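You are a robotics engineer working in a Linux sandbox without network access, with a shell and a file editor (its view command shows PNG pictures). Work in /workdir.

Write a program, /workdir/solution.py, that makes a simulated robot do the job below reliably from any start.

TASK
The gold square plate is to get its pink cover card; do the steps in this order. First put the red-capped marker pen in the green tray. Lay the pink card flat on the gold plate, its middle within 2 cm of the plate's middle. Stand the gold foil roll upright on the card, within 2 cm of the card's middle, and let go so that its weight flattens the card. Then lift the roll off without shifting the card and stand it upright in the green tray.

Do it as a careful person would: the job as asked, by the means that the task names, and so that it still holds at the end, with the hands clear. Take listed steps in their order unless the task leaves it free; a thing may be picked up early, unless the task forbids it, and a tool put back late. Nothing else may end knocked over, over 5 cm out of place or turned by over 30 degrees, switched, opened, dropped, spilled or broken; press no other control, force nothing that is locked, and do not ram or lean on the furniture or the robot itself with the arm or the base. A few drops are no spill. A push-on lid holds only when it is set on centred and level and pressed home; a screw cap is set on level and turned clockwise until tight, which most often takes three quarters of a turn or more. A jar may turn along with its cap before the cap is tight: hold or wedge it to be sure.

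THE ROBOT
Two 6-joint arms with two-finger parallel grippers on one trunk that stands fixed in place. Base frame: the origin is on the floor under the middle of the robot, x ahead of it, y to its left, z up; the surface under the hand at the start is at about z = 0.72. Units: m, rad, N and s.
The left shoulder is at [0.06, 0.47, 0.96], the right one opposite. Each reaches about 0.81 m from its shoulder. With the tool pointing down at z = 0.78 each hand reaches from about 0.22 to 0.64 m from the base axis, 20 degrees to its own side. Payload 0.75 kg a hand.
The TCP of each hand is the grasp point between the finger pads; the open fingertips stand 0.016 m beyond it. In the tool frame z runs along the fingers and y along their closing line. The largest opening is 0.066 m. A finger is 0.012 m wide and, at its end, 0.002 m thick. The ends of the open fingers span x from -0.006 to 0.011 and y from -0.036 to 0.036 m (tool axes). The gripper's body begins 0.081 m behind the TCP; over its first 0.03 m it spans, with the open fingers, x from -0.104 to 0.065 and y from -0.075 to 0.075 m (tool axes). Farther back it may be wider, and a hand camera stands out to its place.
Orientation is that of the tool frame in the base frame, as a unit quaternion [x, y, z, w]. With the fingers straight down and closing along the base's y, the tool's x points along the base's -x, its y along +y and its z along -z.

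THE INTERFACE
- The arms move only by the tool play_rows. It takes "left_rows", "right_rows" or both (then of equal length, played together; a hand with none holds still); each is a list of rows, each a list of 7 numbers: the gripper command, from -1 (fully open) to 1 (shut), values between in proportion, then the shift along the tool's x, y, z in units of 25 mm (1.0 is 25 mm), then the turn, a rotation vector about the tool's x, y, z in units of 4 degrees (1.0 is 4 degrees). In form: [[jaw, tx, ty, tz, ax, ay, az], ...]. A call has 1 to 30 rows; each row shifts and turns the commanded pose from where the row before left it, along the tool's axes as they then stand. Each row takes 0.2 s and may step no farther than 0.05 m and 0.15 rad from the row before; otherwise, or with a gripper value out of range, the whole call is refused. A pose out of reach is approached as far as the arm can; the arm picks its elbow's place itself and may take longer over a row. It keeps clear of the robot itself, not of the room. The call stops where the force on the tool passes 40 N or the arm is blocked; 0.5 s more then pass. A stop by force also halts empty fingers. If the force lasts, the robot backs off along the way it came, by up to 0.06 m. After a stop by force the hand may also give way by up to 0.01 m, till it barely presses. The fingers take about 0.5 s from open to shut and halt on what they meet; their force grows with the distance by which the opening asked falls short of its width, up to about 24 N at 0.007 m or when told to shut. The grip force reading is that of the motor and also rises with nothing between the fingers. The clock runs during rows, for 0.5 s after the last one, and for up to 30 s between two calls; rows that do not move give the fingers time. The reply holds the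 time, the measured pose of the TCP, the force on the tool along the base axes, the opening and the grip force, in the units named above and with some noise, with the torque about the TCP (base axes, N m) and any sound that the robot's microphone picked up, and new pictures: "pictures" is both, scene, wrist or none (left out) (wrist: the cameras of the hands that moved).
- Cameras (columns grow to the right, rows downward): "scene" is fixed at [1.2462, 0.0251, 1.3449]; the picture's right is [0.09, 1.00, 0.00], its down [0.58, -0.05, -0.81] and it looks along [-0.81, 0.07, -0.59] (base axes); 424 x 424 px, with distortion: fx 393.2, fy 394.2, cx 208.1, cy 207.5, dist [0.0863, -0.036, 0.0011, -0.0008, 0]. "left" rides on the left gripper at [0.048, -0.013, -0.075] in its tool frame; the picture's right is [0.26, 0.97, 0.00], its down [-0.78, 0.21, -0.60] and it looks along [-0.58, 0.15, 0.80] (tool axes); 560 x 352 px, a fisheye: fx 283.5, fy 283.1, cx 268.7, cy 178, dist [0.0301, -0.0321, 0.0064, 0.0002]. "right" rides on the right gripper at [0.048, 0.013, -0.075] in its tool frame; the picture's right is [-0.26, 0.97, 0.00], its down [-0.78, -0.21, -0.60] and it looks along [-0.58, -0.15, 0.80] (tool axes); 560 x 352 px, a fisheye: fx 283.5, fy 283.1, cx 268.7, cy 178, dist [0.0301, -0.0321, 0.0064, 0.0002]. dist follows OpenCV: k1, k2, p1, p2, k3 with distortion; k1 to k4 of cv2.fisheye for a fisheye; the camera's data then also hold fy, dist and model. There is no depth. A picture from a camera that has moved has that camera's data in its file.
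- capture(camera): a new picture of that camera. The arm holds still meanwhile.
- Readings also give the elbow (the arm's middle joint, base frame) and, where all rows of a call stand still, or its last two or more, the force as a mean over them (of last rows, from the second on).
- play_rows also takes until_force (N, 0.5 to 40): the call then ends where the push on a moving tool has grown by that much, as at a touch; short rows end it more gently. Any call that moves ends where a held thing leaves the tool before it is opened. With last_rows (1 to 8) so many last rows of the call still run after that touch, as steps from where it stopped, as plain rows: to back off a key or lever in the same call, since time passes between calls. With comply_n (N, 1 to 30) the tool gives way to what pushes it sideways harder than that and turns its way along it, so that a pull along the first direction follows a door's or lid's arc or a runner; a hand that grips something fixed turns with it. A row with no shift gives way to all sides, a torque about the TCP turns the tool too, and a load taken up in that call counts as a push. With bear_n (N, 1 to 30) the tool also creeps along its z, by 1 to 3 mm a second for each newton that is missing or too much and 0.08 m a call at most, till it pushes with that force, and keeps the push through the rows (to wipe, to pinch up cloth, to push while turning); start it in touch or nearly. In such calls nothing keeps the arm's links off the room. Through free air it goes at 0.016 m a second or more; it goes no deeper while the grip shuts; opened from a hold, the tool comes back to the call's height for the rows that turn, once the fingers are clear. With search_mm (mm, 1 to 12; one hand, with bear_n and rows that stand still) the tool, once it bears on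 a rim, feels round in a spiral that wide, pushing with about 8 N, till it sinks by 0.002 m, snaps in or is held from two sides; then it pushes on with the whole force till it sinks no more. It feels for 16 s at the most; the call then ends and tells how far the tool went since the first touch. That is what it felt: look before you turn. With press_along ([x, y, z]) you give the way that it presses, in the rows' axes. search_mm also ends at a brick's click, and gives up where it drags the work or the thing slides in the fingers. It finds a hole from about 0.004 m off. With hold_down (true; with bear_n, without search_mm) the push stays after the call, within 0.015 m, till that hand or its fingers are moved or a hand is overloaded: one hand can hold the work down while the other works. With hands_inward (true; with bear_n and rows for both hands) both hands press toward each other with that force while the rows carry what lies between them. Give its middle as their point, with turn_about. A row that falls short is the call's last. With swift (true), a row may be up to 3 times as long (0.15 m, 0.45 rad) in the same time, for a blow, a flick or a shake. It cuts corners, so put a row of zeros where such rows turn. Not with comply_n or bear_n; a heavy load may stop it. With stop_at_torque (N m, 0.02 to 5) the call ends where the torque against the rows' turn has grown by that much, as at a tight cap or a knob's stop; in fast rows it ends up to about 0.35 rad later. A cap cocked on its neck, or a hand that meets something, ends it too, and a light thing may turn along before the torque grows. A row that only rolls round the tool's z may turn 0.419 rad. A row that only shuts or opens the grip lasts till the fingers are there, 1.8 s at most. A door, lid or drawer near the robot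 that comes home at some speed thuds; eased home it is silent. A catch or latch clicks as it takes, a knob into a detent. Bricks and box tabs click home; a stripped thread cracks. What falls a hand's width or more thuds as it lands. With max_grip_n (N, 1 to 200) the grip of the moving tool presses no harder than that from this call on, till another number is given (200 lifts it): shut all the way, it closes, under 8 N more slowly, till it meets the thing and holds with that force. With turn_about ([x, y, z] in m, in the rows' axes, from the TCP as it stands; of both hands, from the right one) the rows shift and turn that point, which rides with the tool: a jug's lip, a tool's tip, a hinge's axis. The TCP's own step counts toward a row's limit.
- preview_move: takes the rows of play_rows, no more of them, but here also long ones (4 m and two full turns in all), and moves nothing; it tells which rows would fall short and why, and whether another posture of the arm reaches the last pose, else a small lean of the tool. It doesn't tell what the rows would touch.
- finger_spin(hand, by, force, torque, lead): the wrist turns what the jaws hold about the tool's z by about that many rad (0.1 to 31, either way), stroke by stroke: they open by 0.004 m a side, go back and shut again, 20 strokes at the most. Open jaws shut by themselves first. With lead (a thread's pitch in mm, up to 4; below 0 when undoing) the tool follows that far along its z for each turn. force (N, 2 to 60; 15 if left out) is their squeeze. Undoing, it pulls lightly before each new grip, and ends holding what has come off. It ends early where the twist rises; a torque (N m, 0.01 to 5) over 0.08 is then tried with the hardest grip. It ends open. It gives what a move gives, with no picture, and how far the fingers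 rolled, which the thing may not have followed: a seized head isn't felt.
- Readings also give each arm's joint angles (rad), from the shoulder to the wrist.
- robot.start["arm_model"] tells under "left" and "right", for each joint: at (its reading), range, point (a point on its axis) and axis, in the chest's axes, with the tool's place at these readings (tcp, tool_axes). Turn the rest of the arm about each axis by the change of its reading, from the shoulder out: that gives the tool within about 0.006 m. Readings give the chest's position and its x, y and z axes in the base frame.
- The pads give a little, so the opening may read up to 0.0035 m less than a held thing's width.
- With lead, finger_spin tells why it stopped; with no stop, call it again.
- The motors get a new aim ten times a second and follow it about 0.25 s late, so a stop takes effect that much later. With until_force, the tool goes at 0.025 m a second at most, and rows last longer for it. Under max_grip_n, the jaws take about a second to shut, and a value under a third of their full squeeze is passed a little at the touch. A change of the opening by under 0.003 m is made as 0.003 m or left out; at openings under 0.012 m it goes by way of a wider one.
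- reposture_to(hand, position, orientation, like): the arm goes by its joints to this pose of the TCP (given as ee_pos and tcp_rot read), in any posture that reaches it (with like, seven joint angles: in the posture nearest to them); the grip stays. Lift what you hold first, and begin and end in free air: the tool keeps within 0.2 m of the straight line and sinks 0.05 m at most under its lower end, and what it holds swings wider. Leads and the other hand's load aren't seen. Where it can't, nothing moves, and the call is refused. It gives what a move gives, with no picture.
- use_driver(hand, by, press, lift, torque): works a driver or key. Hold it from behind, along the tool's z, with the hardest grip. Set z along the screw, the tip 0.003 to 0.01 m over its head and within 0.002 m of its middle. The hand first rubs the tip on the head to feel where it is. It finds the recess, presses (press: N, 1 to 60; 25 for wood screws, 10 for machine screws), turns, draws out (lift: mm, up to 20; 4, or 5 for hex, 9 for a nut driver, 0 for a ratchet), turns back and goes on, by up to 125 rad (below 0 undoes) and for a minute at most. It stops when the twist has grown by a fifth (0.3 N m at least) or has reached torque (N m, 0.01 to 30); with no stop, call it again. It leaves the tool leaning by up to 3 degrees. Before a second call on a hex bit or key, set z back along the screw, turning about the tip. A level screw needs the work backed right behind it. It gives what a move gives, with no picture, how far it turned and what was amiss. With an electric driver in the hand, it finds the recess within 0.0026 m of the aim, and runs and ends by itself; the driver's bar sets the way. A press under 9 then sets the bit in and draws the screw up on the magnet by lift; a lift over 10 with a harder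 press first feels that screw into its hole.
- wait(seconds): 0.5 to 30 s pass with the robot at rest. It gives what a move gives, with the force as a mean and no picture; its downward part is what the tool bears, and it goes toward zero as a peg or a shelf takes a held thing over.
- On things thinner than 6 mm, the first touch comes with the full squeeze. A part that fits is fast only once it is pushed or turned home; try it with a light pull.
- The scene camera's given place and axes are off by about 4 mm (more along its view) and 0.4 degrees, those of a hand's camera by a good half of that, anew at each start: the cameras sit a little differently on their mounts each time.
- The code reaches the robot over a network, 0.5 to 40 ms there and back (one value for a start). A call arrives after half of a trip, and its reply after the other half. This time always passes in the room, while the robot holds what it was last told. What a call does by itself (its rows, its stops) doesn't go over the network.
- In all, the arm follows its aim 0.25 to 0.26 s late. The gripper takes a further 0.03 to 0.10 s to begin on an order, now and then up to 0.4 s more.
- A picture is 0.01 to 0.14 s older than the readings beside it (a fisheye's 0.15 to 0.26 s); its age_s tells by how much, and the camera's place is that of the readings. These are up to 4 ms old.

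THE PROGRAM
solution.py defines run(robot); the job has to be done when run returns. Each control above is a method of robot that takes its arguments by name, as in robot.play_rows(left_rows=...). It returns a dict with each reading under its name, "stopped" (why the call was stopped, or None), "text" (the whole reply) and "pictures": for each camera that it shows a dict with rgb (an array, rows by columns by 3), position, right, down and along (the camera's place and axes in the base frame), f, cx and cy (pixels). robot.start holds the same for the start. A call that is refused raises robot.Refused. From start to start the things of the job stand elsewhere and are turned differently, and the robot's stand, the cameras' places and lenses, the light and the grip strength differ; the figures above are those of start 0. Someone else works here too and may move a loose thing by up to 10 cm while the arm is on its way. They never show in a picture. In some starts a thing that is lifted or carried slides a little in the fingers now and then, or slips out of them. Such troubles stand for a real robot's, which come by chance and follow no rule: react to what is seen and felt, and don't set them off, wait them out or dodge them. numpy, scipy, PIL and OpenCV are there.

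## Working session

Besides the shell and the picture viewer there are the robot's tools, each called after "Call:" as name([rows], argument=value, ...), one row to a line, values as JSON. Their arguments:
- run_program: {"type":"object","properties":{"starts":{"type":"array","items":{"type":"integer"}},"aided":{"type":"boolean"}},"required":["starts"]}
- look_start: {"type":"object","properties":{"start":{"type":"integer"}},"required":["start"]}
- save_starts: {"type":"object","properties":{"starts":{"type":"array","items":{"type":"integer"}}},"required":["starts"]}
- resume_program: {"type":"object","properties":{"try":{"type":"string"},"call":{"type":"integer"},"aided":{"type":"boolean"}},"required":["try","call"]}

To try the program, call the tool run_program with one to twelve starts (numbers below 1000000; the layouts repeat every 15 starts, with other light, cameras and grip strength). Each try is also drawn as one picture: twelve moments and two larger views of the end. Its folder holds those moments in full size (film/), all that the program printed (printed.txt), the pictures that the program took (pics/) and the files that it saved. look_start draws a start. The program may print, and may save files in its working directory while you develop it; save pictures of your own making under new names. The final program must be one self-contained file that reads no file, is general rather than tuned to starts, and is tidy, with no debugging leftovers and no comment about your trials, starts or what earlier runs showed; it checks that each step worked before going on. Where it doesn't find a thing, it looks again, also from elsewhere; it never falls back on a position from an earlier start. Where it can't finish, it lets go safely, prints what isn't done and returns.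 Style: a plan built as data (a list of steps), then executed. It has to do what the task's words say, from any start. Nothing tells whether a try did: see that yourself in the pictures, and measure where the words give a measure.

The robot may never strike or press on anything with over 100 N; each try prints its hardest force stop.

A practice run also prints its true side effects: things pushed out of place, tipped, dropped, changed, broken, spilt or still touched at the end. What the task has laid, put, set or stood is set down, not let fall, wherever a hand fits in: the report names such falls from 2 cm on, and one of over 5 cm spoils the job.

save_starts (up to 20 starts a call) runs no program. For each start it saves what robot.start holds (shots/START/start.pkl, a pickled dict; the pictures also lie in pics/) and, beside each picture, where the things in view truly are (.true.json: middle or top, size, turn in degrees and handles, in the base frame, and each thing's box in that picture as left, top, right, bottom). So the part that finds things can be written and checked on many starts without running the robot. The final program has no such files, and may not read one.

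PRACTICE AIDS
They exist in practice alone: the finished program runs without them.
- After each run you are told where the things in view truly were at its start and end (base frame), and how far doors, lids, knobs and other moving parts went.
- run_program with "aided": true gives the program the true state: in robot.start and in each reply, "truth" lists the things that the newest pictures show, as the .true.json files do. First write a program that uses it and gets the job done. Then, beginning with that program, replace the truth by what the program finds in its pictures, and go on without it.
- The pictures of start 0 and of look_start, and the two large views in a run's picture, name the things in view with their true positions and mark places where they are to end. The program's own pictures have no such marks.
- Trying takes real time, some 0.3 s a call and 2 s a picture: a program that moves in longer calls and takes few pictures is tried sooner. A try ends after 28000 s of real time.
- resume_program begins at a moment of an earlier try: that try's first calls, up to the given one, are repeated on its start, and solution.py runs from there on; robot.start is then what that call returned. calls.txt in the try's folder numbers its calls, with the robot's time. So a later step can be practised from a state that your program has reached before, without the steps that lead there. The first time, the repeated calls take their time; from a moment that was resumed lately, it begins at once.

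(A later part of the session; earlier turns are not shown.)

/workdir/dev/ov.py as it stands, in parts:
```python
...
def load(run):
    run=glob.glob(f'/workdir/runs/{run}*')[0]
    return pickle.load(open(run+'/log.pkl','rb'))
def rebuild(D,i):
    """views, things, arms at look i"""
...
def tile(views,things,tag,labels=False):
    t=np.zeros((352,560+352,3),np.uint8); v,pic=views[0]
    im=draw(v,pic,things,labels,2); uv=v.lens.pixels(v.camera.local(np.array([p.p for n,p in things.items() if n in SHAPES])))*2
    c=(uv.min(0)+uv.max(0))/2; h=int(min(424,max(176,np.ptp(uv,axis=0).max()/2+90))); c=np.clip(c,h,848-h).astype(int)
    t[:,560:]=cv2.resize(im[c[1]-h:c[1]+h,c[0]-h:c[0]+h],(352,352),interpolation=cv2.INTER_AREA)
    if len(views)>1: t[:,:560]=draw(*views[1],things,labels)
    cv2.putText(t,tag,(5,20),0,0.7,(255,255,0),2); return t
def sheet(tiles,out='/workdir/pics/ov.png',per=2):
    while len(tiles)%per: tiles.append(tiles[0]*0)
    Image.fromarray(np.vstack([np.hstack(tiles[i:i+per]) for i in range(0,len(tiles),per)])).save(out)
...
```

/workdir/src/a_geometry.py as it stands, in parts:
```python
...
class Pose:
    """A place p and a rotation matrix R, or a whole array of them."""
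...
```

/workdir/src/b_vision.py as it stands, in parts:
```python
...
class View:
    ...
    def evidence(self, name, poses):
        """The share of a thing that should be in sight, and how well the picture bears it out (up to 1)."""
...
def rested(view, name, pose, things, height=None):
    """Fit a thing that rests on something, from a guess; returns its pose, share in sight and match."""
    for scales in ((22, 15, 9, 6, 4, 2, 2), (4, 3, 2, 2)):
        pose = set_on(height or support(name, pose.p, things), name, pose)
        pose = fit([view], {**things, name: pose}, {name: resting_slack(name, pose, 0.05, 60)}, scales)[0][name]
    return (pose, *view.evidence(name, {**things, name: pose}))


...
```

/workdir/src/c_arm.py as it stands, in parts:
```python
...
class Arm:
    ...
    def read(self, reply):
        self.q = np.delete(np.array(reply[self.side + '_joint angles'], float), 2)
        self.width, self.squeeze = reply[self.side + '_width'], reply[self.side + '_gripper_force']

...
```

Call:
run_program(starts=[0,2,3,4], aided=true)

```text
start 0: the program ran to its end; ended at 492 s after 300 calls; force stops 0; side effects: foil roll tipped; foil roll is still touched; foil roll was dropped, not set down; foil roll was let fall 18 cm into its place; picture: runs/009_start0/film.png
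truly, at the start (base frame, m): marker pen middle [0.412, 0.123, 0.729], turned -124.0 degrees; tray middle [0.675, -0.142, 0.737], turned 137.0 degrees; lot card middle [0.684, 0.324, 0.804], turned -85.0 degrees; blanking plate middle [0.612, 0.085, 0.724], turned 34.0 degrees; foil roll middle [0.684, 0.324, 0.761], turned -85.0 degrees; dusty plate middle [0.75, 0.15, 0.724], turned 180.0 degrees
truly, at the end (base frame, m): marker pen middle [0.651, -0.115, 0.733], turned -176.0 degrees; tray middle [0.675, -0.142, 0.737], turned 137.0 degrees; lot card middle [0.611, 0.084, 0.73], turned -81.0 degrees; blanking plate middle [0.612, 0.085, 0.724], turned 34.0 degrees; foil roll middle [-0.172, -0.102, 0.86], turned -95.0 degrees; dusty plate middle [0.75, 0.15, 0.724], turned 180.0 degrees
6,1] card[75,4,74] roll[880,200,-99] plate[5,6,1] pen[6,4,0] | left off [10.7 15.2  7.8] [-2.7  1.4  2.6] loc [ 0.9 -0.5  0.9]
  261 432.4 move left to [644. 185. 831.] err [-0.2  0.5 -1.4] [-0.1  0.4  0.3] w 66.0/0.1 play [ 6. -0. 34. 15.]
  263 432.4 look 0.6s tray[6,6,1] card[75,4,74] roll[880,200,-99] plate[5,6,1] pen[6,4,0] | left off [10.8 15.6  7.6] [-2.7  1.5  2.7] loc [ 1.  -0.2  0.6]
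  267 437.3 move left to [666. 147. 823.] err [-0.2  0.4 -2.8] [-0.2  0.6  0.2] w 66.0/0.1 play [12. -3. 44. 13.]
  269 437.3 look 0.6s tray[6,6,1] card[75,4,74] roll[880,200,-99] plate[5,6,1] pen[6,4,0] | left off [11.  15.3  8.2] [-2.9  1.7  2.5] loc [ 1.3 -0.4  0.9]
  272 440.4 move left to [665. 147. 823.] err [-0.8  0.4 -1.3] [ 0.2  0.1 -0.3] w 66.0/0.0 play [17. -2. 54. 13.]
  273 442.4 jaw 0 -> 0.0/18.5
  275 445.9 move left to [628. 216. 838.] err [ 1.7 -0.7  3. ] [-0.  -0.2  0.3] w 66.0/0.0 play [15. -4. 51. 13.]
the fingers did not get hold of the card
  279 461.4 travel 0.0s left to [ 310.  470. 1000.] dip 90 err [-1.8 -4.9  4.3] [-1.2 -1.5 -0.9] q [0.04, -0.36, 2.14, -0.02, 1.36, -0.03] w 66.0
  280 461.4 look 0.3s tray[6,6,1] card[75,4,74] roll[880,200,-99] plate[5,6,1] pen[6,3,0]
Next: lay the card on the plate
  285 478.1 travel 0.0s left to [627. 215. 838.] dip 11 err [ 0.9 -0.5 -0.6] [-0.1 -0.1 -0. ] q [0.2, 0.92, 1.48, -1.2, -0.96, 2.23] w 66.0
  287 478.1 look 0.6s tray[6,6,1] card[75,4,74] roll[880,200,-99] plate[5,6,1] pen[6,3,0] | left off [10.8 15.3  7.9] [-2.7  1.4  2.7] loc [ 1.  -0.5  0.9]
  289 478.1 look 0.6s tray[6,6,1] card[75,4,74] roll[880,200,-99] plate[5,6,1] pen[6,4,0] | left off [10.9 15.2  8. ] [-2.7  1.4  2.6] loc [ 1.  -0.6  1. ]
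  291 482.0 move left to [644. 185. 831.] err [ 0.6 -0.6  0.2] [ 0.2 -0.4  0. ] w 66.0/0.0 play [ 8. -0. 43. 12.]
  293 482.0 look 0.7s tray[6,5,1] card[75,4,74] roll[880,200,-99] plate[5,6,1] pen[6,4,0] | left off [11.  15.5  7.7] [-2.7  1.5  2.6] loc [ 1.1 -0.3  0.5]
  295 485.4 move left to [665. 147. 823.] err [ 0.   0.1 -0.7] [0.1 0.2 0.1] w 66.0/0.1 play [ 7.  2. 43. 17.]
  297 485.4 look 0.6s tray[6,6,1] card[75,4,74] roll[880,200,-99] plate[5,6,1] pen[6,3,0] | left off [10.7 15.3  7.7] [-2.8  1.7  2.4] loc [ 0.9 -0.4  0.4]
  298 488.0 jaw 0 -> 0.0/18.7
  300 491.5 move left to [627. 215. 838.] err [ 0.   0.4 -1.9] [-0.1  0.3 -0.1] w 65.7/0.1 play [ 9. -0. 47. 16.]
the fingers did not get hold of the card
Not done: lay the card on the plate; stand the roll on the card; stand the roll in the tray

start 2: the program ran to its end; ended at 190 s after 142 calls; force stops 0; side effects: none; picture: runs/009_start2/film.png
truly, at the start (base frame, m): marker pen middle [0.404, -0.026, 0.729], turned 108.0 degrees; tray middle [0.614, -0.218, 0.737], turned 94.0 degrees; lot card middle [0.369, 0.222, 0.804], turned 66.0 degrees; blanking plate middle [0.581, 0.085, 0.724], turned 60.0 degrees; foil roll middle [0.369, 0.222, 0.761], turned 66.0 degrees; dusty plate middle [0.69, 0.158, 0.724], turned -135.0 degrees
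truly, at the end (base frame, m): marker pen middle [0.598, -0.22, 0.733], turned 78.0 degrees; tray middle [0.615, -0.218, 0.737], turned 94.0 degrees; lot card middle [0.58, 0.086, 0.73], turned 97.0 degrees; blanking plate middle [0.581, 0.085, 0.724], turned 60.0 degrees; foil roll middle [0.637, -0.273, 0.765], turned 98.0 degrees
 card[1,6,0] roll[2,5,1] plate[1,6,1] pen[0,6,0]
Next: stand the roll in the tray
  117 162.8 travel 0.0s right to [455. -38. 860.] dip 70 err [-3.1  0.9 -1.4] [-0.4  0.2  0.4] q [0.82, 0.68, 1.26, 0.04, 0.86, -0.1] w 65.7
  119 162.8 look 0.3s tray[0,4,1] card[1,6,0] roll[1,6,0] plate[2,6,1] pen[-1,4,0] | right off [-1.7  7.5 -0.2] [ 0.7 -0.1 -0.6] loc [-0.6  0.6 -0.5]
  121 162.8 look 0.3s tray[0,4,1] card[1,6,0] roll[1,6,0] plate[2,6,1] pen[-1,4,0] | right off [-1.7  7.2 -0.4] [ 0.7 -0.1 -0.6] loc [-0.5  0.5 -0.6]
  122 165.2 move right to [462. -28. 827.] err [ 0.4 -0.4 -0.5] [-0.6 -0.5  0.4] w 65.7/0.1 play [-9.  1. 25.  6.]
  124 165.2 look 0.3s tray[0,4,1] card[1,6,0] roll[1,5,0] plate[1,6,1] pen[0,6,0] | right off [-2.   7.2  0.5] [ 0.6 -0.  -0.7] loc [-0.7  0.3  0.2]
  125 167.5 move right to [472. -17. 784.] err [-1.   0.6  0.2] [-0.2  0.2  0. ] w 65.7/0.1 play [-9. -0. 25.  3.]
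  127 167.5 look 0.3s tray[0,4,1] card[2,6,0] roll[1,5,0] plate[2,5,1] pen[0,6,0] | right off [-2.1  7.1  1.2] [ 0.3  0.1 -0.8] loc [-0.8  0.2  0.7]
  128 169.3 jaw 0 -> 53.9/25.0
  129 170.9 move right to [471. -16. 810.] err [-0.2  0.9  4.9] [ 0.3 -0.   0.1] w 53.9/24.9 play [ 4.  2. 50.  8.]
  131 170.9 look 0.2s tray[0,5,1] card[1,6,0] roll![0,6,-1] plate[2,6,1] pen[0,5,0] | right off [-2.   7.2  1.1] [ 0.4  0.2 -0.8] loc [-0.8  0.3  0.7] | slid [ 0.8 -0.9  0.8] [ 0.5  0.  -0.1] tilt 0
  132 175.7 travel 0.0s right to [ 637. -265.  815.] dip 70 err [-0.7  2.5  2.6] [ 0.6  0.  -0. ] q [0.32, 0.85, 1.09, 0.06, 0.86, -0.13] w 53.8
  134 175.7 look 0.3s tray[1,3,1] card[1,8,0] roll![4,5,2] plate[1,4,0] pen[-1,4,0] | right off [-2.   5.   0.4] [ 0.6 -0.1 -1.1] loc [-0.9 -0.8 -0. ] | slid [-1.8 -0.4  4.9] [ 0.2 -6.8 -0. ] tilt 2
  135 177.8 move right to [ 638. -267.  805.] err [-0.3  0.4 -0.8] [ 0.2 -0.1  0.1] w 53.8/24.9 play [-2.  5. 47. 15.]
  136 179.7 move right to [ 638. -267.  787.] err [4.9 2.8 9.5] [ 0.5 -1.4  0.1] w 53.8/24.8 play [-2.  5. 47. 15.]
  138 185.0 move right to [ 628. -271.  860.] err [ -1.3   0.3 -11.5] [-0.2  1.3 -0.1] w 65.8/0.0 play [-12.  -7.  28.   5.]
  140 185.0 look 0.4s tray[-1,3,1] card[0,6,0] roll[3,3,0] plate[2,5,0] pen[-1,5,0] | right off [-1.3  4.8  0.7] [ 0.1 -0.1 -1.2] loc [-0.4 -0.9  0.3]
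  141 190.1 travel 0.0s right to [ 310. -470. 1000.] dip 90 err [-1.  -3.  -0.4] [ 0.1 -0.7 -0.1] q [-0.03, -0.34, 2.13, 0.01, 1.35, -0.05] w 65.8
  142 190.1 look 0.1s tray[-1,3,1] card[1,6,0] roll[0,5,1] plate[2,5,0] pen[-1,5,0]
The job is done.

start 3: the program ran to its end; ended at 172 s after 128 calls; force stops 0; side effects: foil roll is still touched; foil roll was dropped, not set down; foil roll was let fall 27 cm into its place; picture: runs/009_start3/film.png
truly, at the start (base frame, m): marker pen middle [0.432, 0.061, 0.729], turned -77.0 degrees; tray middle [0.618, -0.148, 0.737], turned -70.0 degrees; lot card middle [0.652, 0.302, 0.804], turned -34.0 degrees; blanking plate middle [0.58, 0.181, 0.724], turned 118.0 degrees; foil roll middle [0.652, 0.302, 0.761], turned -34.0 degrees
truly, at the end (base frame, m): marker pen middle [0.621, -0.135, 0.733], turned -82.0 degrees; tray middle [0.617, -0.148, 0.737], turned -70.0 degrees; lot card middle [0.581, 0.176, 0.73], turned -42.0 degrees; blanking plate middle [0.58, 0.181, 0.724], turned 118.0 degrees; foil roll middle [0.12, -0.101, 0.874], turned -131.0 degrees
] q [1.82, 0.43, 0.96, 0.2, 1.4, -0.92] w 54.8
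the left arm has no free way
  114 151.8 move left to [-101.  -33. 1089.] err [206.5 -56.4  80.1] [-12.7   2.   24. ] w 54.8/31.5 play [ 58. -57. 112. -37.]
  117 164.8 move left to [-101.  -33. 1071.] err [227.1 -66.3  94.9] [-13.    3.1  25.8] w 54.8/31.2 play [ 58. -57. 112. -37.]
  118 166.6 move left to [ 133.  -66. 1219.] err [ -8.4 -34.  -54.8] [0. 0. 0.] w 65.7/0.0 play [ 43. -59.  81. -42.]
the left arm cannot go straight to where it should
  120 170.2 travel 0.0s left to [ 310.  470. 1000.] dip 90 err [ -50.1 -532.    73.7] [-24.6 -24.1 -96.8] q [1.13, 0.44, 1.01, 0.29, 1.18, -0.68] w 65.7
  121 170.2 look 0.3s tray[5,1,1] card[52,45,74] roll[513,322,-113] plate[-2,10,0] pen[6,-4,0]
Next: lay the card on the plate
  121 170.2 travel 0.0s left to [531. 317. 823.] dip 6 err [-271.6 -379.2  251. ] [ 75.3 -67.8 -92.5] q [1.13, 0.44, 1.01, 0.29, 1.18, -0.68] w 65.7
the left arm refused a move: row 11 steps farther than a row can; nothing moved
  121 170.2 travel 0.0s left to [ 310.  470. 1000.] dip 90 err [ -50.1 -532.    73.7] [-24.6 -24.1 -96.8] q [1.13, 0.44, 1.01, 0.29, 1.18, -0.68] w 65.7
the left arm refused a move: row 11 steps farther than a row can; nothing moved
  121 170.2 travel 0.0s left to [ 310.  470. 1000.] dip 90 err [ -50.1 -532.    73.7] [-24.6 -24.1 -96.8] q [1.13, 0.44, 1.01, 0.29, 1.18, -0.68] w 65.7
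the left arm refused a move: row 11 steps farther than a row can; nothing moved
  121 170.2 travel 0.0s left to [ 310.  470. 1000.] dip 90 err [ -50.1 -532.    73.7] [-24.6 -24.1 -96.8] q [1.13, 0.44, 1.01, 0.29, 1.18, -0.68] w 65.7
the left arm refused a move: row 11 steps farther than a row can; nothing moved
  121 170.2 travel 0.0s left to [ 310.  470. 1000.] dip 90 err [ -50.1 -532.    73.7] [-24.6 -24.1 -96.8] q [1.13, 0.44, 1.01, 0.29, 1.18, -0.68] w 65.7
the left arm refused a move: row 11 steps farther than a row can; nothing moved
  121 170.2 travel 0.0s left to [ 310.  470. 1000.] dip 90 err [ -50.1 -532.    73.7] [-24.6 -24.1 -96.8] q [1.13, 0.44, 1.01, 0.29, 1.18, -0.68] w 65.7
the left arm refused a move: row 11 steps farther than a row can; nothing moved
  121 170.2 travel 0.0s left to [ 310.  470. 1000.] dip 90 err [ -50.1 -532.    73.7] [-24.6 -24.1 -96.8] q [1.13, 0.44, 1.01, 0.29, 1.18, -0.68] w 65.7
the left arm refused a move: row 11 steps farther than a row can; nothing moved
Not done: lay the card on the plate; stand the roll on the card; stand the roll in the tray

start 4: the program ran to its end; ended at 449 s after 285 calls; force stops 0; side effects: foil roll is still touched; foil roll was let fall 4 cm into its place; picture: runs/009_start4/film.png
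truly, at the start (base frame, m): marker pen middle [0.552, 0.132, 0.729], turned 28.0 degrees; tray middle [0.451, -0.213, 0.737], turned -1.0 degrees; lot card middle [0.728, 0.325, 0.804], turned -121.0 degrees; blanking plate middle [0.545, -0.017, 0.724], turned 89.0 degrees; foil roll middle [0.728, 0.325, 0.761], turned -121.0 degrees
truly, at the end (base frame, m): marker pen middle [0.482, -0.197, 0.734], turned -16.0 degrees; tray middle [0.451, -0.213, 0.737], turned -1.0 degrees; lot card middle [0.554, -0.012, 0.73], turned -163.0 degrees; blanking plate middle [0.545, -0.017, 0.724], turned 89.0 degrees; foil roll middle [0.041, 0.321, 0.874], turned 38.0 degrees; dusty plate middle [0.75, 0.063, 0.724], turned 180.0 degrees
-1.6] loc [-0.1  0.7 -0.5]
  252 398.6 move left to [507.  22. 833.] err [ 0.6  1.1 -1.6] [-0.8  0.3  0.1] w 65.9/0.0 play [-127.    1.  -78.   25.]
  254 398.6 look 0.5s tray[2,9,1] card[61,23,74] roll[579,-319,-113] plate[0,8,1] pen[1,10,-1] | left off [-10.    0.7  -3.1] [-0.4  1.1 -1.7] loc [-0.3  0.3 -0.4]
  258 403.2 move left to [551.  20. 824.] err [ 0.6 -0.2  1. ] [-0.4 -0.   0. ] w 65.9/0.1 play [-123.    2.  -75.   23.]
  260 403.2 look 0.5s tray[2,9,1] card[59,30,74] roll[579,-319,-113] plate[0,8,1] pen[1,10,-1] | left off [-9.5 -0.3 -2.1] [-0.5  0.9 -1.8] loc [ 0.1 -0.3  0. ]
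  261 404.9 move left to [549.  27. 824.] err [-1.2  0.3 -1.5] [ 0.1  0.5 -0. ] w 65.9/0.1 play [-125.    7.  -77.   26.]
  262 406.4 jaw 0 -> 0.0/25.9
  264 409.9 move left to [473.  27. 839.] err [ 1.  -1.6  4.6] [ 0.4 -0.7 -0.3] w 65.9/0.0 play [-126.    4.  -80.   24.]
the fingers did not get hold of the card
  266 422.1 travel 0.0s left to [ 310.  470. 1000.] dip 90 err [  0.    9.4 -11. ] [-5.2  3.8 -0.6] q [-0.08, -0.24, 2.08, 0.1, 1.42, -0.12] w 65.9
  267 422.1 look 0.2s tray[2,9,1] card[61,24,74] roll[579,-319,-113] plate[0,8,1] pen[1,10,-1]
Next: lay the card on the plate
  269 435.7 travel 0.0s left to [475.  18. 839.] dip 11 err [-0.  -1.4  1.9] [-1.  -0.4 -0.3] q [1.1, 0.97, 1.35, -1.81, 1.09, -2.37] w 65.9
  271 435.7 look 0.5s tray[2,9,1] card[61,24,74] roll[579,-320,-113] plate[0,8,1] pen[1,10,-1] | left off [-9.9  1.2 -3.4] [-0.3  1.2 -1.6] loc [-0.1  0.6 -0.4]
  273 435.7 look 0.9s tray[2,9,1] card[61,24,74] roll[579,-320,-113] plate[0,8,1] pen[1,10,-1] | left off [-9.8  1.2 -3.5] [-0.3  1.2 -1.6] loc [ 0.   0.6 -0.5]
  276 440.2 move left to [510.  14. 832.] err [ 1.  -1.4  1.8] [-0.2 -0.1  0. ] w 65.9/0.0 play [-120.   -1.  -75.   16.]
  278 440.2 look 0.5s tray[2,9,1] card[59,30,74] roll[578,-320,-113] plate[0,8,1] pen[1,10,-1] | left off [-9.8  1.6 -4.1] [-0.2  1.2 -1.6] loc [-0.2  1.3 -1.5]
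  280 443.4 move left to [552.  19. 823.] err [-0.8 -0.6 -1. ] [-0.1  0.2 -0.2] w 65.9/0.0 play [-124.    5.  -76.   28.]
  282 443.4 look 0.5s tray[2,9,1] card[59,30,74] roll[578,-319,-113] plate[0,8,1] pen[1,10,-1] | left off [-9.5  0.9 -3.2] [-0.3  1.1 -1.7] loc [ 0.1  0.7 -0.9]
  283 445.8 jaw 0 -> 0.0/26.0
  285 449.2 move left to [475.  18. 839.] err [ 2.3 -0.5  2.4] [ 1.   0.1 -0.5] w 65.9/0.0 play [-125.    4.  -80.   28.]
the fingers did not get hold of the card
Not done: lay the card on the plate; stand the roll on the card; stand the roll in the tray
```

```bash
cd /workdir; for s in 0 3 4; do echo "=== $s"; grep -n "jaw 0 -> 5" runs/009_start$s/printed.txt | head -3; n=$(grep -n "jaw 0 -> 5" runs/009_start$s/printed.txt | head -1 | cut -d: -f1); sed -n "$n,$((n+26))p" runs/009_start$s/printed.txt | cut -c1-260; done
```

```text
=== 0
54:   87 126.3 jaw 0 -> 55.2/23.9
   87 126.3 jaw 0 -> 55.2/23.9
   88 127.9 move left to [688. 330. 808.] err [ 2.  -1.4 11. ] [ 0.  -0.9 -0.3] w 55.2/23.4 play [21.  1. 70. 15.]
   90 127.9 look 0.2s tray[6,5,1] card[5,4,0] roll![3,5,-1] plate[5,6,1] pen[6,4,0] | left off [ 5.8 11.8  3.6] [-2.9  0.3  4. ] loc [ 0.8  0.  -0.5] | slid [ 1.   0.7 -0.3] [-0.3 -1.   0.3] tilt 1
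   91 131.5 travel 0.0s left to [615.  88. 821.] dip 53 err [1.4 0.3 4.7] [-0.5 -0.6  0.1] q [0.54, 0.98, 0.91, 0.42, 0.73, -0.79] w 53.7
   93 131.5 look 0.3s tray[6,7,1] card[75,4,74] roll[75,5,-41] plate[5,6,1] pen[6,3,0] | left off [8.4 9.8 2.8] [-2.6  1.4  3.4] loc [ 0.5  0.2 -0.4] | slid [-2.5 59.6 53.8] [-65.6  -0.7 -84.7] tilt 0
   94 135.3 travel 0.1s left to [617.  91. 936.] dip 53 err [ 1.7 -0.1  5.4] [-0.3 -0.6  0.3] q [0.52, 0.88, 0.71, 0.35, 1.02, -0.7] w 53.7
   96 135.3 look 0.2s tray[6,5,1] card[75,4,74] roll[72,4,-157] plate[5,6,1] pen[6,4,0] | left off [6.7 8.4 3.2] [-2.7  1.6  2.6] loc [ 0.3  0.1 -0.4] | slid [ 71.3  57.9 143.7] [-66.9  -0.7 -87.4] tilt 0
the roll cannot be set down there as it is held
the roll cannot be set down there as it is held
   97 139.5 travel 0.0s left to [435.  -6. 967.] dip 53 err [ 0.1 -1.7  0.4] [-0.1 -0.1 -0.2] q [0.85, 0.53, 1.25, 0.3, 0.79, -0.6] w 53.7
   99 139.5 look 0.3s tray[5,4,1] card[75,4,74] roll[253,103,-178] plate[5,6,1] pen[8,4,0] | left off [3.9 8.2 4.6] [-2.5  2.   3.6] loc [-2.1  1.6  0.9] | slid [116.8 268.3 141.5] [-70.   -2.4 -96.7] tilt 1
  100 145.4 travel 0.0s left to [239. -82. 992.] dip 56 err [-2.3  1.9 -3.3] [0.5 0.3 0. ] q [1.24, 0.44, 1.31, 0.09, 0.84, -0.26] w 53.7
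  102 145.4 look 0.2s tray[5,6,1] card[75,4,74] roll[448,172,-187] plate[5,6,1] pen[8,3,0] | left off [0.7 5.9 4.7] [-1.8  2.5  3.6] loc [-2.4  1.2  1.1] | slid [181.4 471.3 120.1] [ -73.5   -3.9 -105.9] tilt 3
  103 149.3 travel 0.0s left to [  32. -116. 1010.] dip 59 err [ 0.7 -1.   3.6] [-0.3  0.2  0.1] q [1.63, 0.48, 1.16, -0.06, 0.97, 0.03] w 53.7
  105 149.3 look 0.2s tray[6,7,1] card[75,4,74] roll[657,206,-210] plate[5,6,1] pen[6,4,0] | left off [1.3 4.  3.7] [-0.8  2.9  2.8] loc [-0.6  0.3  0.8] | slid [285.  657.9  79.6] [ -77.6   -4.8 -114.7] tilt 4
  106 152.8 travel 0.0s left to [-178.  -95. 1031.] dip 60 err [53.1 -7.6 41.2] [-4.5  1.5  1.8] q [1.92, 0.51, 0.92, -0.14, 1.13, 0.21] w 53.7
  108 152.8 look 0.2s tray[6,6,1] card[75,4,74] roll[814,193,-274] plate[5,6,1] pen[6,3,0] | left off [0.8 3.7 2.6] [0.2 3.3 2.4] loc [-0.1  0.2  0.3] | slid [381.6 793.   49.9] [ -85.3   -4.7 -118.4] tilt 2
  108 152.8 travel 0.0s left to [-322.  136. 1089.] dip 57 err [ 197.3 -238.9  -17. ] [-1.5  0.5 24.4] q [1.92, 0.51, 0.92, -0.14, 1.13, 0.21] w 53.7
the left arm has no free way
  112 157.0 move left to [-124. -103. 1084.] err [32.9 -2.1 20.2] [-1.9 -0.4  1.5] w 53.7/21.0 play [-42.  28.  40.  69.]
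  113 161.1 move left to [-124. -103. 1066.] err [26.2 -4.3 12.1] [-1.8 -0.3  1.5] w 53.7/20.6 play [-42.  28.  40.  69.]
  115 165.8 move left to [ -94.  -69. 1129.] err [30.2  7.9 23. ] [-1.5  0.1  1.8] w 65.7/0.1 play [-63.  25.  -3.  64.]
  117 165.8 look 0.5s tray[6,6,1] card[75,4,74] roll[880,200,-99] plate[5,6,1] pen[6,3,0] | left off [-0.   4.3  2.5] [-0.   3.5  2. ] loc [-0.1  0.1  0.1]
  119 175.1 travel 0.0s left to [ 310.  470. 1000.] dip 90 err [ 35.6   1.9 -12.4] [-2.7  3.3  1.7] q [0.0, -0.16, 2.01, 0.01, 1.37, -0.04] w 65.7
  120 175.1 look 0.3s tray[6,6,1] card[75,4,74] roll[880,200,-99] plate[5,6,1] pen[6,4,0]
Next: lay the card on the plate
  125 192.1 travel 0.0s left to [618. 214. 839.] dip 11 err [-20.4 -33.7 -26.2] [ 0.7  4.2 -5. ] q [0.27, 0.96, 1.47, -1.25, -0.96, 2.29] w 65.7
=== 3
59:   89 122.0 jaw 0 -> 55.0/32.6
   89 122.0 jaw 0 -> 55.0/32.6
   90 123.5 move left to [660. 303. 809.] err [0.7 0.  1.8] [ 0.2  0.2 -0.3] w 55.0/33.5 play [22. -9. 69.  6.]
   92 123.5 look 0.2s tray[5,1,1] card[4,0,0] roll![3,1,-1] plate[-2,10,0] pen[6,-4,0] | left off [ 1.4  1.7 -4.5] [0.8 3.2 0.9] loc [ 0.1 -0.2  1. ] | slid [1.3 0.4 0.4] [-0.2 -0.8  0.1] tilt 0
   93 126.2 travel 0.0s left to [587. 173. 821.] dip 71 err [ 1.9  1.1 -0. ] [-0.4 -0.1  0.6] q [0.48, 0.79, 1.18, 0.16, 0.79, -0.42] w 55.0
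   95 126.2 look 0.4s tray[4,2,1] card[48,38,74] roll[46,50,-36] plate[-2,10,0] pen[6,-3,0] | left off [ 2.1  7.2 -4. ] [1.3 3.2 0.8] loc [-0.1  2.9  0.8] | slid [15.3 62.7 32.5] [ 7.8 -2.8 24.8] tilt 1
   96 130.8 travel 0.1s left to [585. 169. 930.] dip 73 err [ 1.1 -0.9  2. ] [ 0.1 -0.2 -0.1] q [0.49, 0.73, 0.91, 0.14, 1.17, -0.47] w 55.0
   98 130.8 look 0.2s tray[5,1,1] card[56,48,74] roll[52,61,-148] plate[-2,10,0] pen[6,-3,0] | left off [ 1.4  8.  -2.9] [1.7 3.  1.2] loc [-0.4  1.8  0.7] | slid [ 58.5  75.4 136.3] [ 5.7 -4.9 18.5] tilt 3
the roll cannot be set down there as it is held
the roll cannot be set down there as it is held
   99 135.7 travel 0.1s left to [392.   4. 956.] dip 75 err [-3.2  0.2  0.1] [ 0.2  0.3 -0.1] q [0.9, 0.66, 0.94, 0.22, 1.32, -0.91] w 55.0
  101 135.7 look 0.2s tray[4,0,1] card[52,44,74] roll[241,218,-171] plate[-2,10,0] pen[7,-2,0] | left off [ 1.1 10.2  0.1] [2.8 1.7 1.1] loc [-1.3  0.8  1.5] | slid [295.2 200.4  98. ] [ -8.7  -6.1 -27.2] tilt 5
  102 140.2 travel 0.0s left to [141. -42. 976.] dip 76 err [ 2.  -0.7  4.3] [-1.  -0.1  0.1] q [1.34, 0.48, 1.19, 0.23, 1.28, -1.06] w 54.8
  104 140.2 look 0.2s tray[5,1,1] card[52,44,74] roll[478,264,-197] plate[-2,10,0] pen[6,-4,0] | left off [ 4.6 11.5 -0.2] [3.6 0.5 1.4] loc [-0.6  0.7  0.2] | slid [557.4 171.   58. ] [-18.   -5.4 -58.9] tilt 5
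  105 144.8 travel 0.0s left to [ -79.  -57. 1000.] dip 76 err [-1.9 -0.6 -2.5] [ 0.1 -0.1 -0.1] q [1.77, 0.6, 0.92, 0.2, 1.41, -0.92] w 54.8
  107 144.8 look 0.2s tray[5,0,1] card[52,44,74] roll[699,281,-218] plate[-2,10,0] pen[6,-3,0] | left off [ 7.9 12.9 -0.8] [ 3.4 -1.   1.7] loc [-0.4  0.6  0. ] | slid [785.4  87.2  26.7] [-23.6  -4.9 -76.5] tilt 5
  108 147.2 travel 0.0s left to [-279.  168. 1027.] dip 76 err [ 177.9 -201.6   49.3] [-6.9  3.7 30.8] q [1.82, 0.43, 0.96, 0.2, 1.4, -0.92] w 54.8
  110 147.2 look 0.2s tray[5,1,1] card[52,44,74] roll[719,259,-296] plate[-2,10,0] pen[6,-3,0] | left off [ 7.9 12.9 -1.7] [ 3.5 -0.9  1.9] loc [-0.5  0.7  0. ] | slid [824.3  56.7  32.5] [-22.8   3.7 -78.4] tilt 6
  110 147.2 travel 0.0s left to [-284.  193. 1106.] dip 70 err [ 182.7 -226.2  -28.9] [ 0.1 -0.3 32.8] q [1.82, 0.43, 0.96, 0.2, 1.4, -0.92] w 54.8
the left arm has no free way
  114 151.8 move left to [-101.  -33. 1089.] err [206.5 -56.4  80.1] [-12.7   2.   24. ] w 54.8/31.5 play [ 58. -57. 112. -37.]
  117 164.8 move left to [-101.  -33. 1071.] err [227.1 -66.3  94.9] [-13.    3.1  25.8] w 54.8/31.2 play [ 58. -57. 112. -37.]
  118 166.6 move left to [ 133.  -66. 1219.] err [ -8.4 -34.  -54.8] [0. 0. 0.] w 65.7/0.0 play [ 43. -59.  81. -42.]
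the left arm cannot go straight to where it should
  120 170.2 travel 0.0s left to [ 310.  470. 1000.] dip 90 err [ -50.1 -532.    73.7] [-24.6 -24.1 -96.8] q [1.13, 0.44, 1.01, 0.29, 1.18, -0.68] w 65.7
  121 170.2 look 0.3s tray[5,1,1] card[52,45,74] roll[513,322,-113] plate[-2,10,0] pen[6,-4,0]
Next: lay the card on the plate
  121 170.2 travel 0.0s left to [531. 317. 823.] dip 6 err [-271.6 -379.2  251. ] [ 75.3 -67.8 -92.5] q [1.13, 0.44, 1.01, 0.29, 1.18, -0.68] w 65.7
=== 4
86:  132 189.1 jaw 0 -> 55.2/33.2
  132 189.1 jaw 0 -> 55.2/33.2
  133 190.8 move left to [726. 334. 809.] err [ 3.4  0.1 11.9] [-0.  -1.2  0.1] w 55.2/32.8 play [19.  4. 69. 16.]
  135 190.8 look 0.4s tray[2,9,1] card[-1,9,0] roll![-1,10,-1] plate[0,8,1] pen[1,9,-1] | left off [-3.2  9.   4.5] [ 0.4 -2.   1.1] loc [-0.4 -0.3  0.5] | slid [ 1.4  0.3 -0.2] [0.1 0.5 0. ] tilt 1
  136 195.5 travel 0.0s left to [552.  -3. 820.] dip 52 err [ 0.5 -1.3  4.3] [-0.4 -0.3 -0. ] q [0.72, 1.01, 0.86, 0.26, 0.65, -0.39] w 55.2
  138 195.5 look 0.5s tray[1,6,1] card[59,30,74] roll[0,10,-4] plate[0,8,1] pen[1,11,-1] | left off [-2.6  6.6  4.1] [-1.1 -1.5  0.9] loc [-0.4  1.6 -0.5] | slid [2.3 0.3 0.7] [-0.1 -0.3  0.1] tilt 1
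the roll cannot be set down there as it is held
the roll cannot be set down there as it is held
  139 201.5 travel 0.0s left to [410. -30. 811.] dip 53 err [ 0.8 -0.9  6.1] [-0.5 -0.3 -0.2] q [0.82, 0.84, 1.22, 0.72, 0.74, -1.24] w 55.2
  141 201.5 look 0.5s tray[1,7,1] card[61,23,74] roll[204,54,-33] plate[0,8,1] pen[2,10,-1] | left off [-1.   6.4  0.6] [-0.2 -1.8  1.6] loc [-0.   0.5 -0.4] | slid [ 60.3 202.8  -2.3] [-47.2   0.3 -61.5] tilt 0
  142 208.2 travel 0.1s left to [253.  74. 842.] dip 52 err [-0.2 -2.5  2.6] [-0.5 -0.5 -0.1] q [0.83, 0.52, 1.73, 0.8, 1.08, -2.06] w 55.2
  144 208.2 look 0.3s tray[2,7,1] card[61,23,74] roll[360,-52,-64] plate[0,8,1] pen[6,30,-1] | left off [-2.7  6.6 -3.5] [-0.1 -1.7  1.4] loc [-0.5  0.9 -0.5] | slid [224.1 284.  -88.3] [-76.    1.4 -99.1] tilt 1
  145 214.2 travel 0.0s left to [223. 261. 870.] dip 52 err [ 2.4 -0.6  0.3] [ 0.2 -0.5  0.3] q [0.65, 0.31, 1.99, 0.35, 1.46, -2.74] w 55.2
  147 214.2 look 0.4s tray[2,9,1] card[61,24,74] roll[388,-240,-89] plate[0,8,1] pen![6,30,-1] | left off [-4.   5.7 -4.8] [-0.2 -2.2  0.6] loc [-0.1  0.1 -0.1] | slid [ 381.4  210.7 -177. ] [-103.7    1.1 -135.2] tilt 1
  148 217.3 travel 0.0s left to [117. 299. 896.] dip 53 err [ 1.4 -0.9  2.5] [-0.8 -0.6  0. ] q [0.88, 0.0, 2.3, 0.33, 1.45, -2.79] w 55.2
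  150 217.3 look 0.4s tray[2,9,1] card[61,23,74] roll[494,-279,-116] plate[0,8,1] pen![6,30,-1] | left off [-4.2  4.6 -5.1] [-0.7 -2.1  0.5] loc [-0.   0.1 -0. ] | slid [ 525.1   88.2 -242.3] [104.4  -2.2 137.8] tilt 2
  151 221.3 travel 0.0s left to [ 33. 372. 923.] dip 54 err [ 0.7 -7.1 14. ] [-7.9 -2.7  0. ] q [1.15, -0.5, 2.56, 0.33, 1.55, -2.78] w 55.2
  153 221.3 look 0.4s tray[2,9,1] card[61,23,74] roll[576,-341,-156] plate[0,8,1] pen![6,30,-1] | left off [-4.6  2.5 -5.1] [-1.3 -1.8  0.8] loc [-0.  0. -0.] | slid [ 658.1  -97.2 -205.5] [ 87.9 -10.5 129. ] tilt 26
the place for the roll does not stay put
  157 225.5 move left to [ 33. 365. 949.] err [0.1 0.2 8. ] [-4.8 -2.1  0.1] w 55.2/32.6 play [-55.  -2.  22.  15.]
  158 228.0 move left to [ 33. 365. 931.] err [-0.2 -1.5  8.4] [-4.  -1.7 -0.2] w 55.2/32.8 play [-55.  -2.  22.  15.]
  160 232.4 move left to [ 60. 352. 998.] err [-1.7  3.2  6.5] [-3.  -0.9  0.1] w 66.0/0.0 play [-83.  -3. -17.  13.]
  162 232.4 look 0.5s tray[2,10,1] card[61,23,74] roll[578,-323,-113] plate[0,8,1] pen![6,30,-1] | left off [-4.2  2.  -4.6] [-1.2 -1.8  1. ] loc [-0.  0. -0.]
  164 242.8 travel 0.0s left to [ 310.  470. 1000.] dip 90 err [ 0.8  0.8 -7.4] [-6.   2.  -0.6] q [-0.06, -0.27, 2.09, 0.12, 1.4, -0.1] w 66.0
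  165 242.8 look 0.3s tray[2,9,1] card[61,24,74] roll[578,-323,-113] plate[0,8,1] pen![6,30,-1]
  166 245.9 travel 0.0s left to [ 265.  327. 1000.] dip 90 err [-1.9  2.7 20.2] [-5.2 -2.1  0. ] q [0.56, -0.37, 2.08, 0.07, 1.39, -0.07] w 66.0
  168 245.9 look 0.5s tray[1,9,1] card[61,23,74] roll[578,-323,-113] plate[0,8,1] pen![6,30,-1] | left off [-2.4  5.5 -1.1] [-0.6 -2.2  0.9] loc [-0.   0.6 -0.1]
  169 248.7 travel 0.0s left to [ 310.  470. 1000.] dip 90 err [-1.5  1.5 -7.3] [-4.6  1.5 -0.2] q [-0.04, -0.28, 2.1, 0.09, 1.4, -0.08] w 66.0
```

```bash
cd /workdir && cat > dev/dbg_track.py <<'E'
"""dbg_track.py RUN idx prev name: refit from the model at prev"""
exec(open('/workdir/dev/ov.py').read().split("if __name__")[0])
tiles=[]
for spec in sys.argv[1:]:
    run,i,j,name=spec.split(':'); D=load(run); views,things,arms,arm=rebuild(D,int(i)); old=rebuild(D,int(j))[1]
    m=D['log'][int(i)-1]['model']
    if m['load']: old[m['load'][0]]=arm.pose@Pose(*m['load'][1:])
    for v,_ in views:
        pose,share,match=rested(v,name,old[name],old); print(spec,'old',np.round(v.evidence(name,old),2).tolist(),'refit',(pose.p-old[name].p)*1000,round(np.degrees(pose.yaw-old[name].yaw)),round(share,2),round(match,2))
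        if v.mount is None: new={**old,name:pose}
    tiles+= [tile(views,old,spec,True),tile(views,new,'refit',False)]
sheet(tiles)
E
python3 dev/dbg_track.py 009_start0:93:90:card 009_start3:95:92:card 009_start4:138:135:card
```

```text
009_start0:93:90:card old [0.78, 0.98] refit [  0.    0.  115.2] 0 0.28 0.0
009_start0:93:90:card old [0.07, 0.96] refit [ -2.8  -0.5 115.2] 0 0.58 -0.02
009_start3:95:92:card old [0.72, 0.98] refit [  0.    0.  111.3] 0 0.36 0.0
009_start3:95:92:card old [0.04, -0.46] refit [  5.6  -5.  111.3] 1 0.7 -0.05
009_start4:138:135:card old [0.61, 0.99] refit [ -0.1  -0.9 114.4] 3 0.26 -0.09
009_start4:138:135:card old [0.17, 0.91] refit [  0.    0.  114.4] 0 0.32 0.0
```

View /workdir/pics/ov.png

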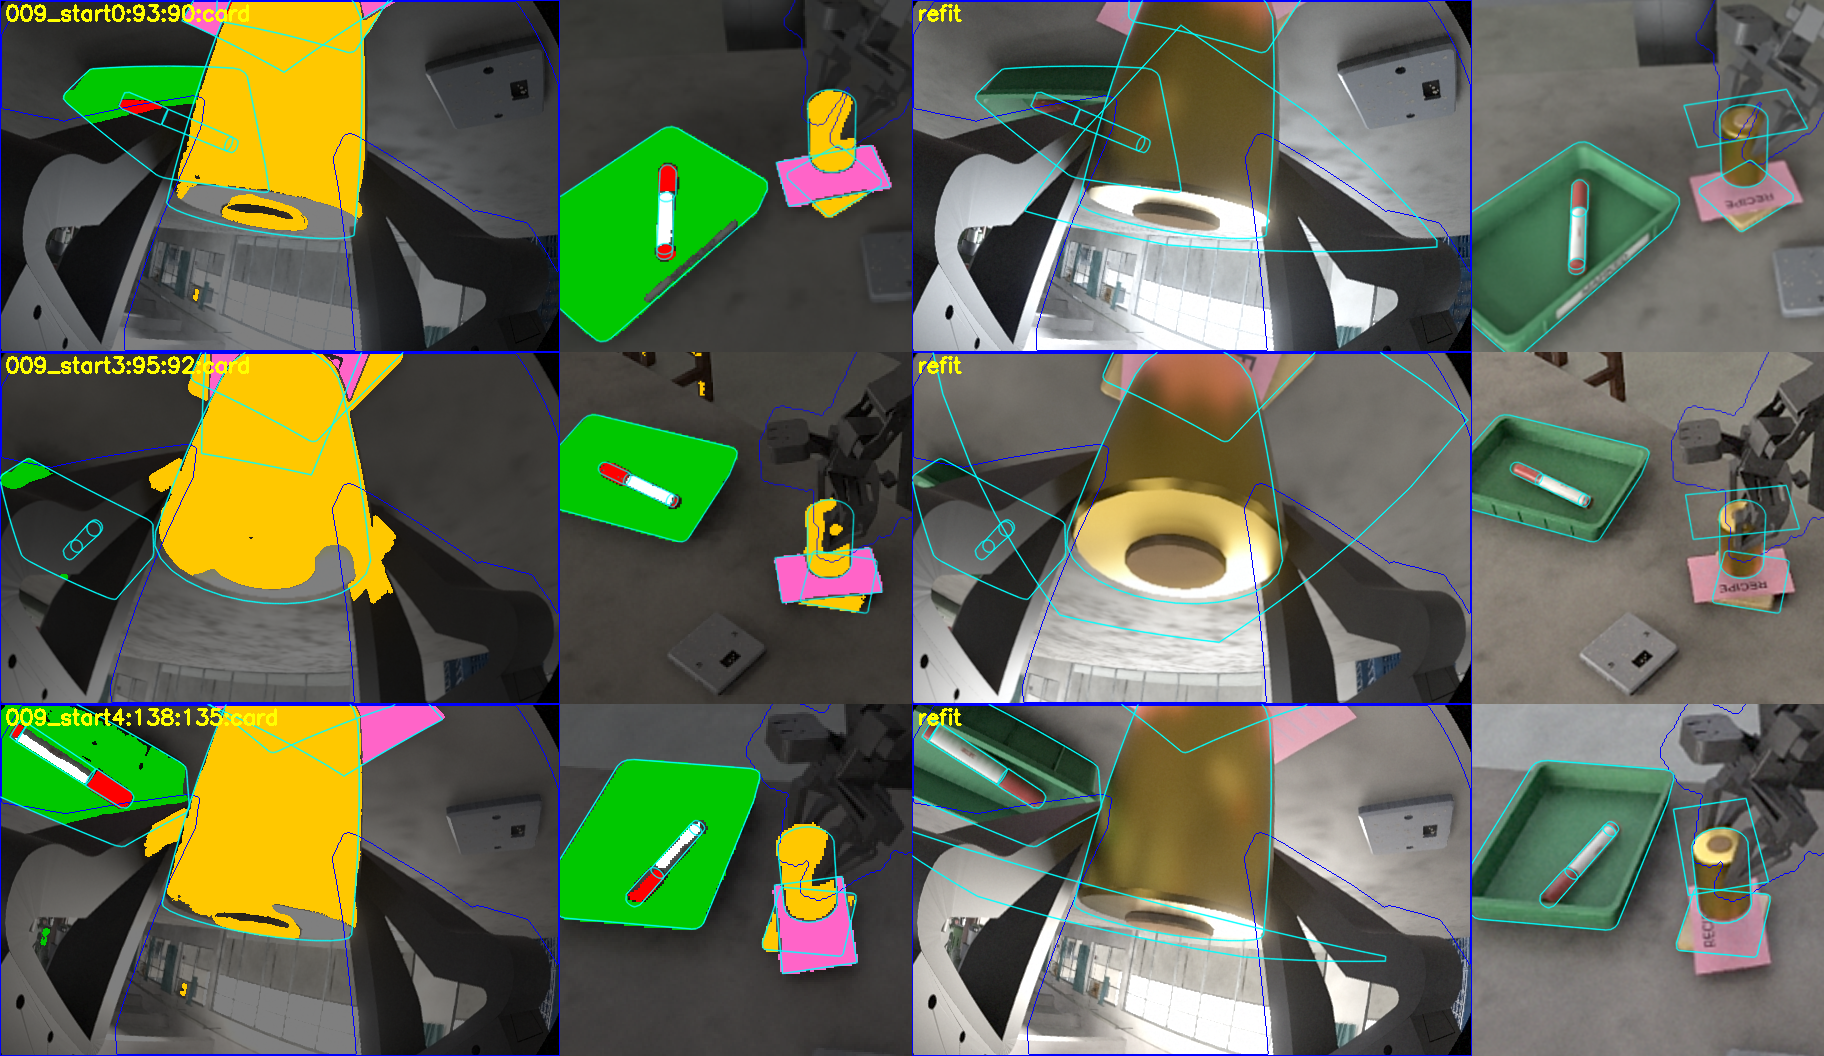

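```bash
cd /workdir && python3 - <<'E'
import pickle
for run,idx in (('009_start0',(106,109,112)),('009_start3',(108,111,114)),('009_start4',(151,))):
    L=pickle.load(open(f'runs/{run}/log.pkl','rb'))['log']
    for i in idx:
        r=L[i-1]['reply']; print(run,i,L[i-1]['name'],r['stopped'],'|',r['text'][:330].replace('\n',' / '))
import collections
c=collections.Counter()
import re,glob
for f in glob.glob('runs/00[89]*/log.pkl'):
    for l in pickle.load(open(f,'rb'))['log']:
        if l['name']!='capture': c[re.sub(r'-?[\d.]+','#',l['reply']['text'].split('clock')[0])[:260]]+=1
for k,v in c.most_common(): print(v,repr(k))
E
```

```text
009_start0 106 play_rows None | clock: 152.8 / left_ee_pos: [-0.1261, -0.106, 1.0701] / left_tcp_rot: [0.729, 0.618, -0.219, 0.198] / left_ft_force: [9.7, 25.5, -12.8] / left_moment: [-0.35, 0.19, -0.09] / left_width: 0.0537 / left_gripper_force: 20.8 / left_joint angles: [1.923, 0.508, 0.0, 0.925, -0.138, 1.126, 0.209] / left_elbow: [-0.008, 0.284, 1.1931] / left hand out of r
009_start0 109 play_rows None | clock: 154.7 / left_ee_pos: [-0.0815, -0.1136, 1.0925] / left_tcp_rot: [0.719, 0.624, -0.228, 0.206] / left_ft_force: [-0.6, 0.7, -12.7] / left_moment: [-0.43, 0.01, 0.0] / left_width: 0.0537 / left_gripper_force: 21.2 / left_joint angles: [1.836, 0.473, 0.0, 0.915, -0.094, 1.136, 0.134] / left_elbow: [0.0101, 0.287, 1.2] / right_ee_pos: [0.299, 
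009_start0 112 play_rows None | clock: 157.0 / left_ee_pos: [-0.0924, -0.1086, 1.1019] / left_tcp_rot: [0.718, 0.624, -0.223, 0.214] / left_ft_force: [6.1, 17.7, -14.3] / left_moment: [-0.37, 0.2, -0.1] / left_width: 0.0537 / left_gripper_force: 21.0 / left_joint angles: [1.869, 0.473, 0.0, 0.885, -0.133, 1.168, 0.171] / left_elbow: [0.0038, 0.289, 1.1998] / right_ee_pos: [0.29
009_start3 108 play_rows None | clock: 147.2 / left_ee_pos: [-0.1094, -0.0457, 1.0789] / left_tcp_rot: [0.96, 0.195, -0.166, 0.113] / left_ft_force: [-6.7, -27.7, 6.9] / left_moment: [0.29, -0.18, 0.0] / left_width: 0.0548 / left_gripper_force: 31.2 / left_joint angles: [1.815, 0.428, 0.0, 0.962, 0.202, 1.403, -0.925] / left_elbow: [0.0172, 0.297, 1.208] / left hand out of reac
009_start3 111 play_rows None | clock: 149.6 / left_ee_pos: [0.1099, -0.1045, 1.1729] / left_tcp_rot: [0.871, 0.394, -0.189, 0.227] / left_ft_force: [-3.0, 13.2, -8.9] / left_moment: [-0.28, -0.14, 0.08] / left_width: 0.0548 / left_gripper_force: 31.5 / left_joint angles: [1.401, 0.658, 0.0, 0.281, 0.241, 1.646, -0.803] / left_elbow: [0.099, 0.2429, 1.161] / left hand out of re
009_start3 114 play_rows None | clock: 151.8 / left_ee_pos: [0.1001, -0.1025, 1.1747] / left_tcp_rot: [0.878, 0.371, -0.179, 0.246] / left_ft_force: [5.6, -32.9, 17.2] / left_moment: [0.28, 0.14, -0.09] / left_width: 0.0548 / left_gripper_force: 31.5 / left_joint angles: [1.428, 0.545, 0.0, 0.496, 0.211, 1.52, -0.862] / left_elbow: [0.0891, 0.2662, 1.186] / right_ee_pos: [0.301
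009_start4 151 play_rows None | clock: 221.3 / left_ee_pos: [0.0378, 0.3624, 0.9426] / left_tcp_rot: [0.903, -0.33, -0.273, -0.041] / left_ft_force: [-0.8, -2.7, 8.8] / left_moment: [-0.49, -0.26, 0.0] / left_width: 0.0552 / left_gripper_force: 32.2 / left_joint angles: [1.15, -0.499, 0.0, 2.557, 0.326, 1.55, -2.779] / left_elbow: [0.023, 0.553, 1.2519] / left hand out of reach
687 ''
```

```bash
cd /workdir && python3 - <<'E'
import pickle,collections,re,glob
c=collections.Counter()
for f in glob.glob('runs/00[6-9]*/log.pkl'):
    for i,l in enumerate(pickle.load(open(f,'rb'))['log'],1):
        if l['name']=='capture': continue
        for line in l['reply']['text'].split('\n'):
            if not re.match(r'(clock|left_|right_|chest|truth)',line): c[re.sub(r'-?\d[\d.]*','#',line)[:300]]+=1
for k,v in c.most_common(): print(v,repr(k))
L=pickle.load(open(f'runs/009_start0/log.pkl','rb'))['log']; print(L[105]['reply'].keys()); print(L[105]['reply']['text'])
E
```

```text
Traceback (most recent call last):
  File "<stdin>", line 5, in <module>
KeyError: 'name'
```

```bash
cd /workdir && python3 - <<'E'
import pickle,collections,re,glob
c=collections.Counter()
for f in glob.glob('runs/00[7-9]*/log.pkl'):
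    for i,l in enumerate(pickle.load(open(f,'rb'))['log'],1):
        if l.get('name','capture')=='capture': continue
        for line in l['reply']['text'].split('\n'):
            if not re.match(r'(clock|left_|right_|chest|truth)',line): c[re.sub(r'-?\d[\d.]*','#',line)[:300]]+=1
for k,v in c.most_common(): print(v,repr(k))
L=pickle.load(open(f'runs/009_start0/log.pkl','rb'))['log']; print(L[105]['reply'].keys()); print(L[105]['reply']['text'][:1200])
E
```

```text
585 "left joints allow a turn about the tool's z of: [#, #]"
184 "right joints allow a turn about the tool's z of: [#, #]"
3 "left hand out of reach, approached as far as the arm can: row # (row #: the arm would meet the robot's body; short by # m and # rad)"
3 'left hand out of reach, approached as far as the arm can: row # (row #: the arm is stretched; short by # m and # rad)'
2 'heard: thud'
dict_keys(['stopped', 'text', 'clock', 'left_ee_pos', 'left_tcp_rot', 'left_ft_force', 'left_moment', 'left_width', 'left_gripper_force', 'left_joint angles', 'left_elbow', 'left hand out of reach, approached as far as the arm can', 'right_ee_pos', 'right_tcp_rot', 'right_ft_force', 'right_moment', 'right_width', 'right_gripper_force', 'right_joint angles', 'right_elbow', "left joints allow a turn about the tool's z of", 'chest position', 'chest axes', 'truth', 'pictures'])
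clock: 152.8
left_ee_pos: [-0.1261, -0.106, 1.0701]
left_tcp_rot: [0.729, 0.618, -0.219, 0.198]
left_ft_force: [9.7, 25.5, -12.8]
left_moment: [-0.35, 0.19, -0.09]
left_width: 0.0537
left_gripper_force: 20.8
left_joint angles: [1.923, 0.508, 0.0, 0.925, -0.138, 1.126, 0.209]
left_elbow: [-0.008, 0.284, 1.1931]
left hand out of reach, approached as far as the arm can: row 12 (row 12: the arm would meet the robot's body; short by 0.008 m and 0.0 rad)
right_ee_pos: [0.299, -0.4722, 1.0016]
right_tcp_rot: [0.021, 0.999, 0.016, 0.017]
right_ft_force: [10.1, 0.0, 0.1]
right_moment: [0.03, -0.35, -0.04]
right_width: 0.0657
right_gripper_force: 0.2
right_joint angles: [-0.037, -0.4, 0.0, 2.166, 0.033, 1.344, -0.002]
right_elbow: [-0.0019, -0.468, 1.2601]
left joints allow a turn about the tool's z of: [0.0, -2.269]
chest position: [0.0001, -0.0, 0.96]
chest axes: [[1.0, 0.0, 0.0], [0.0, 1.0, 0.0], [0.0, 0.0, 1.0]]
```

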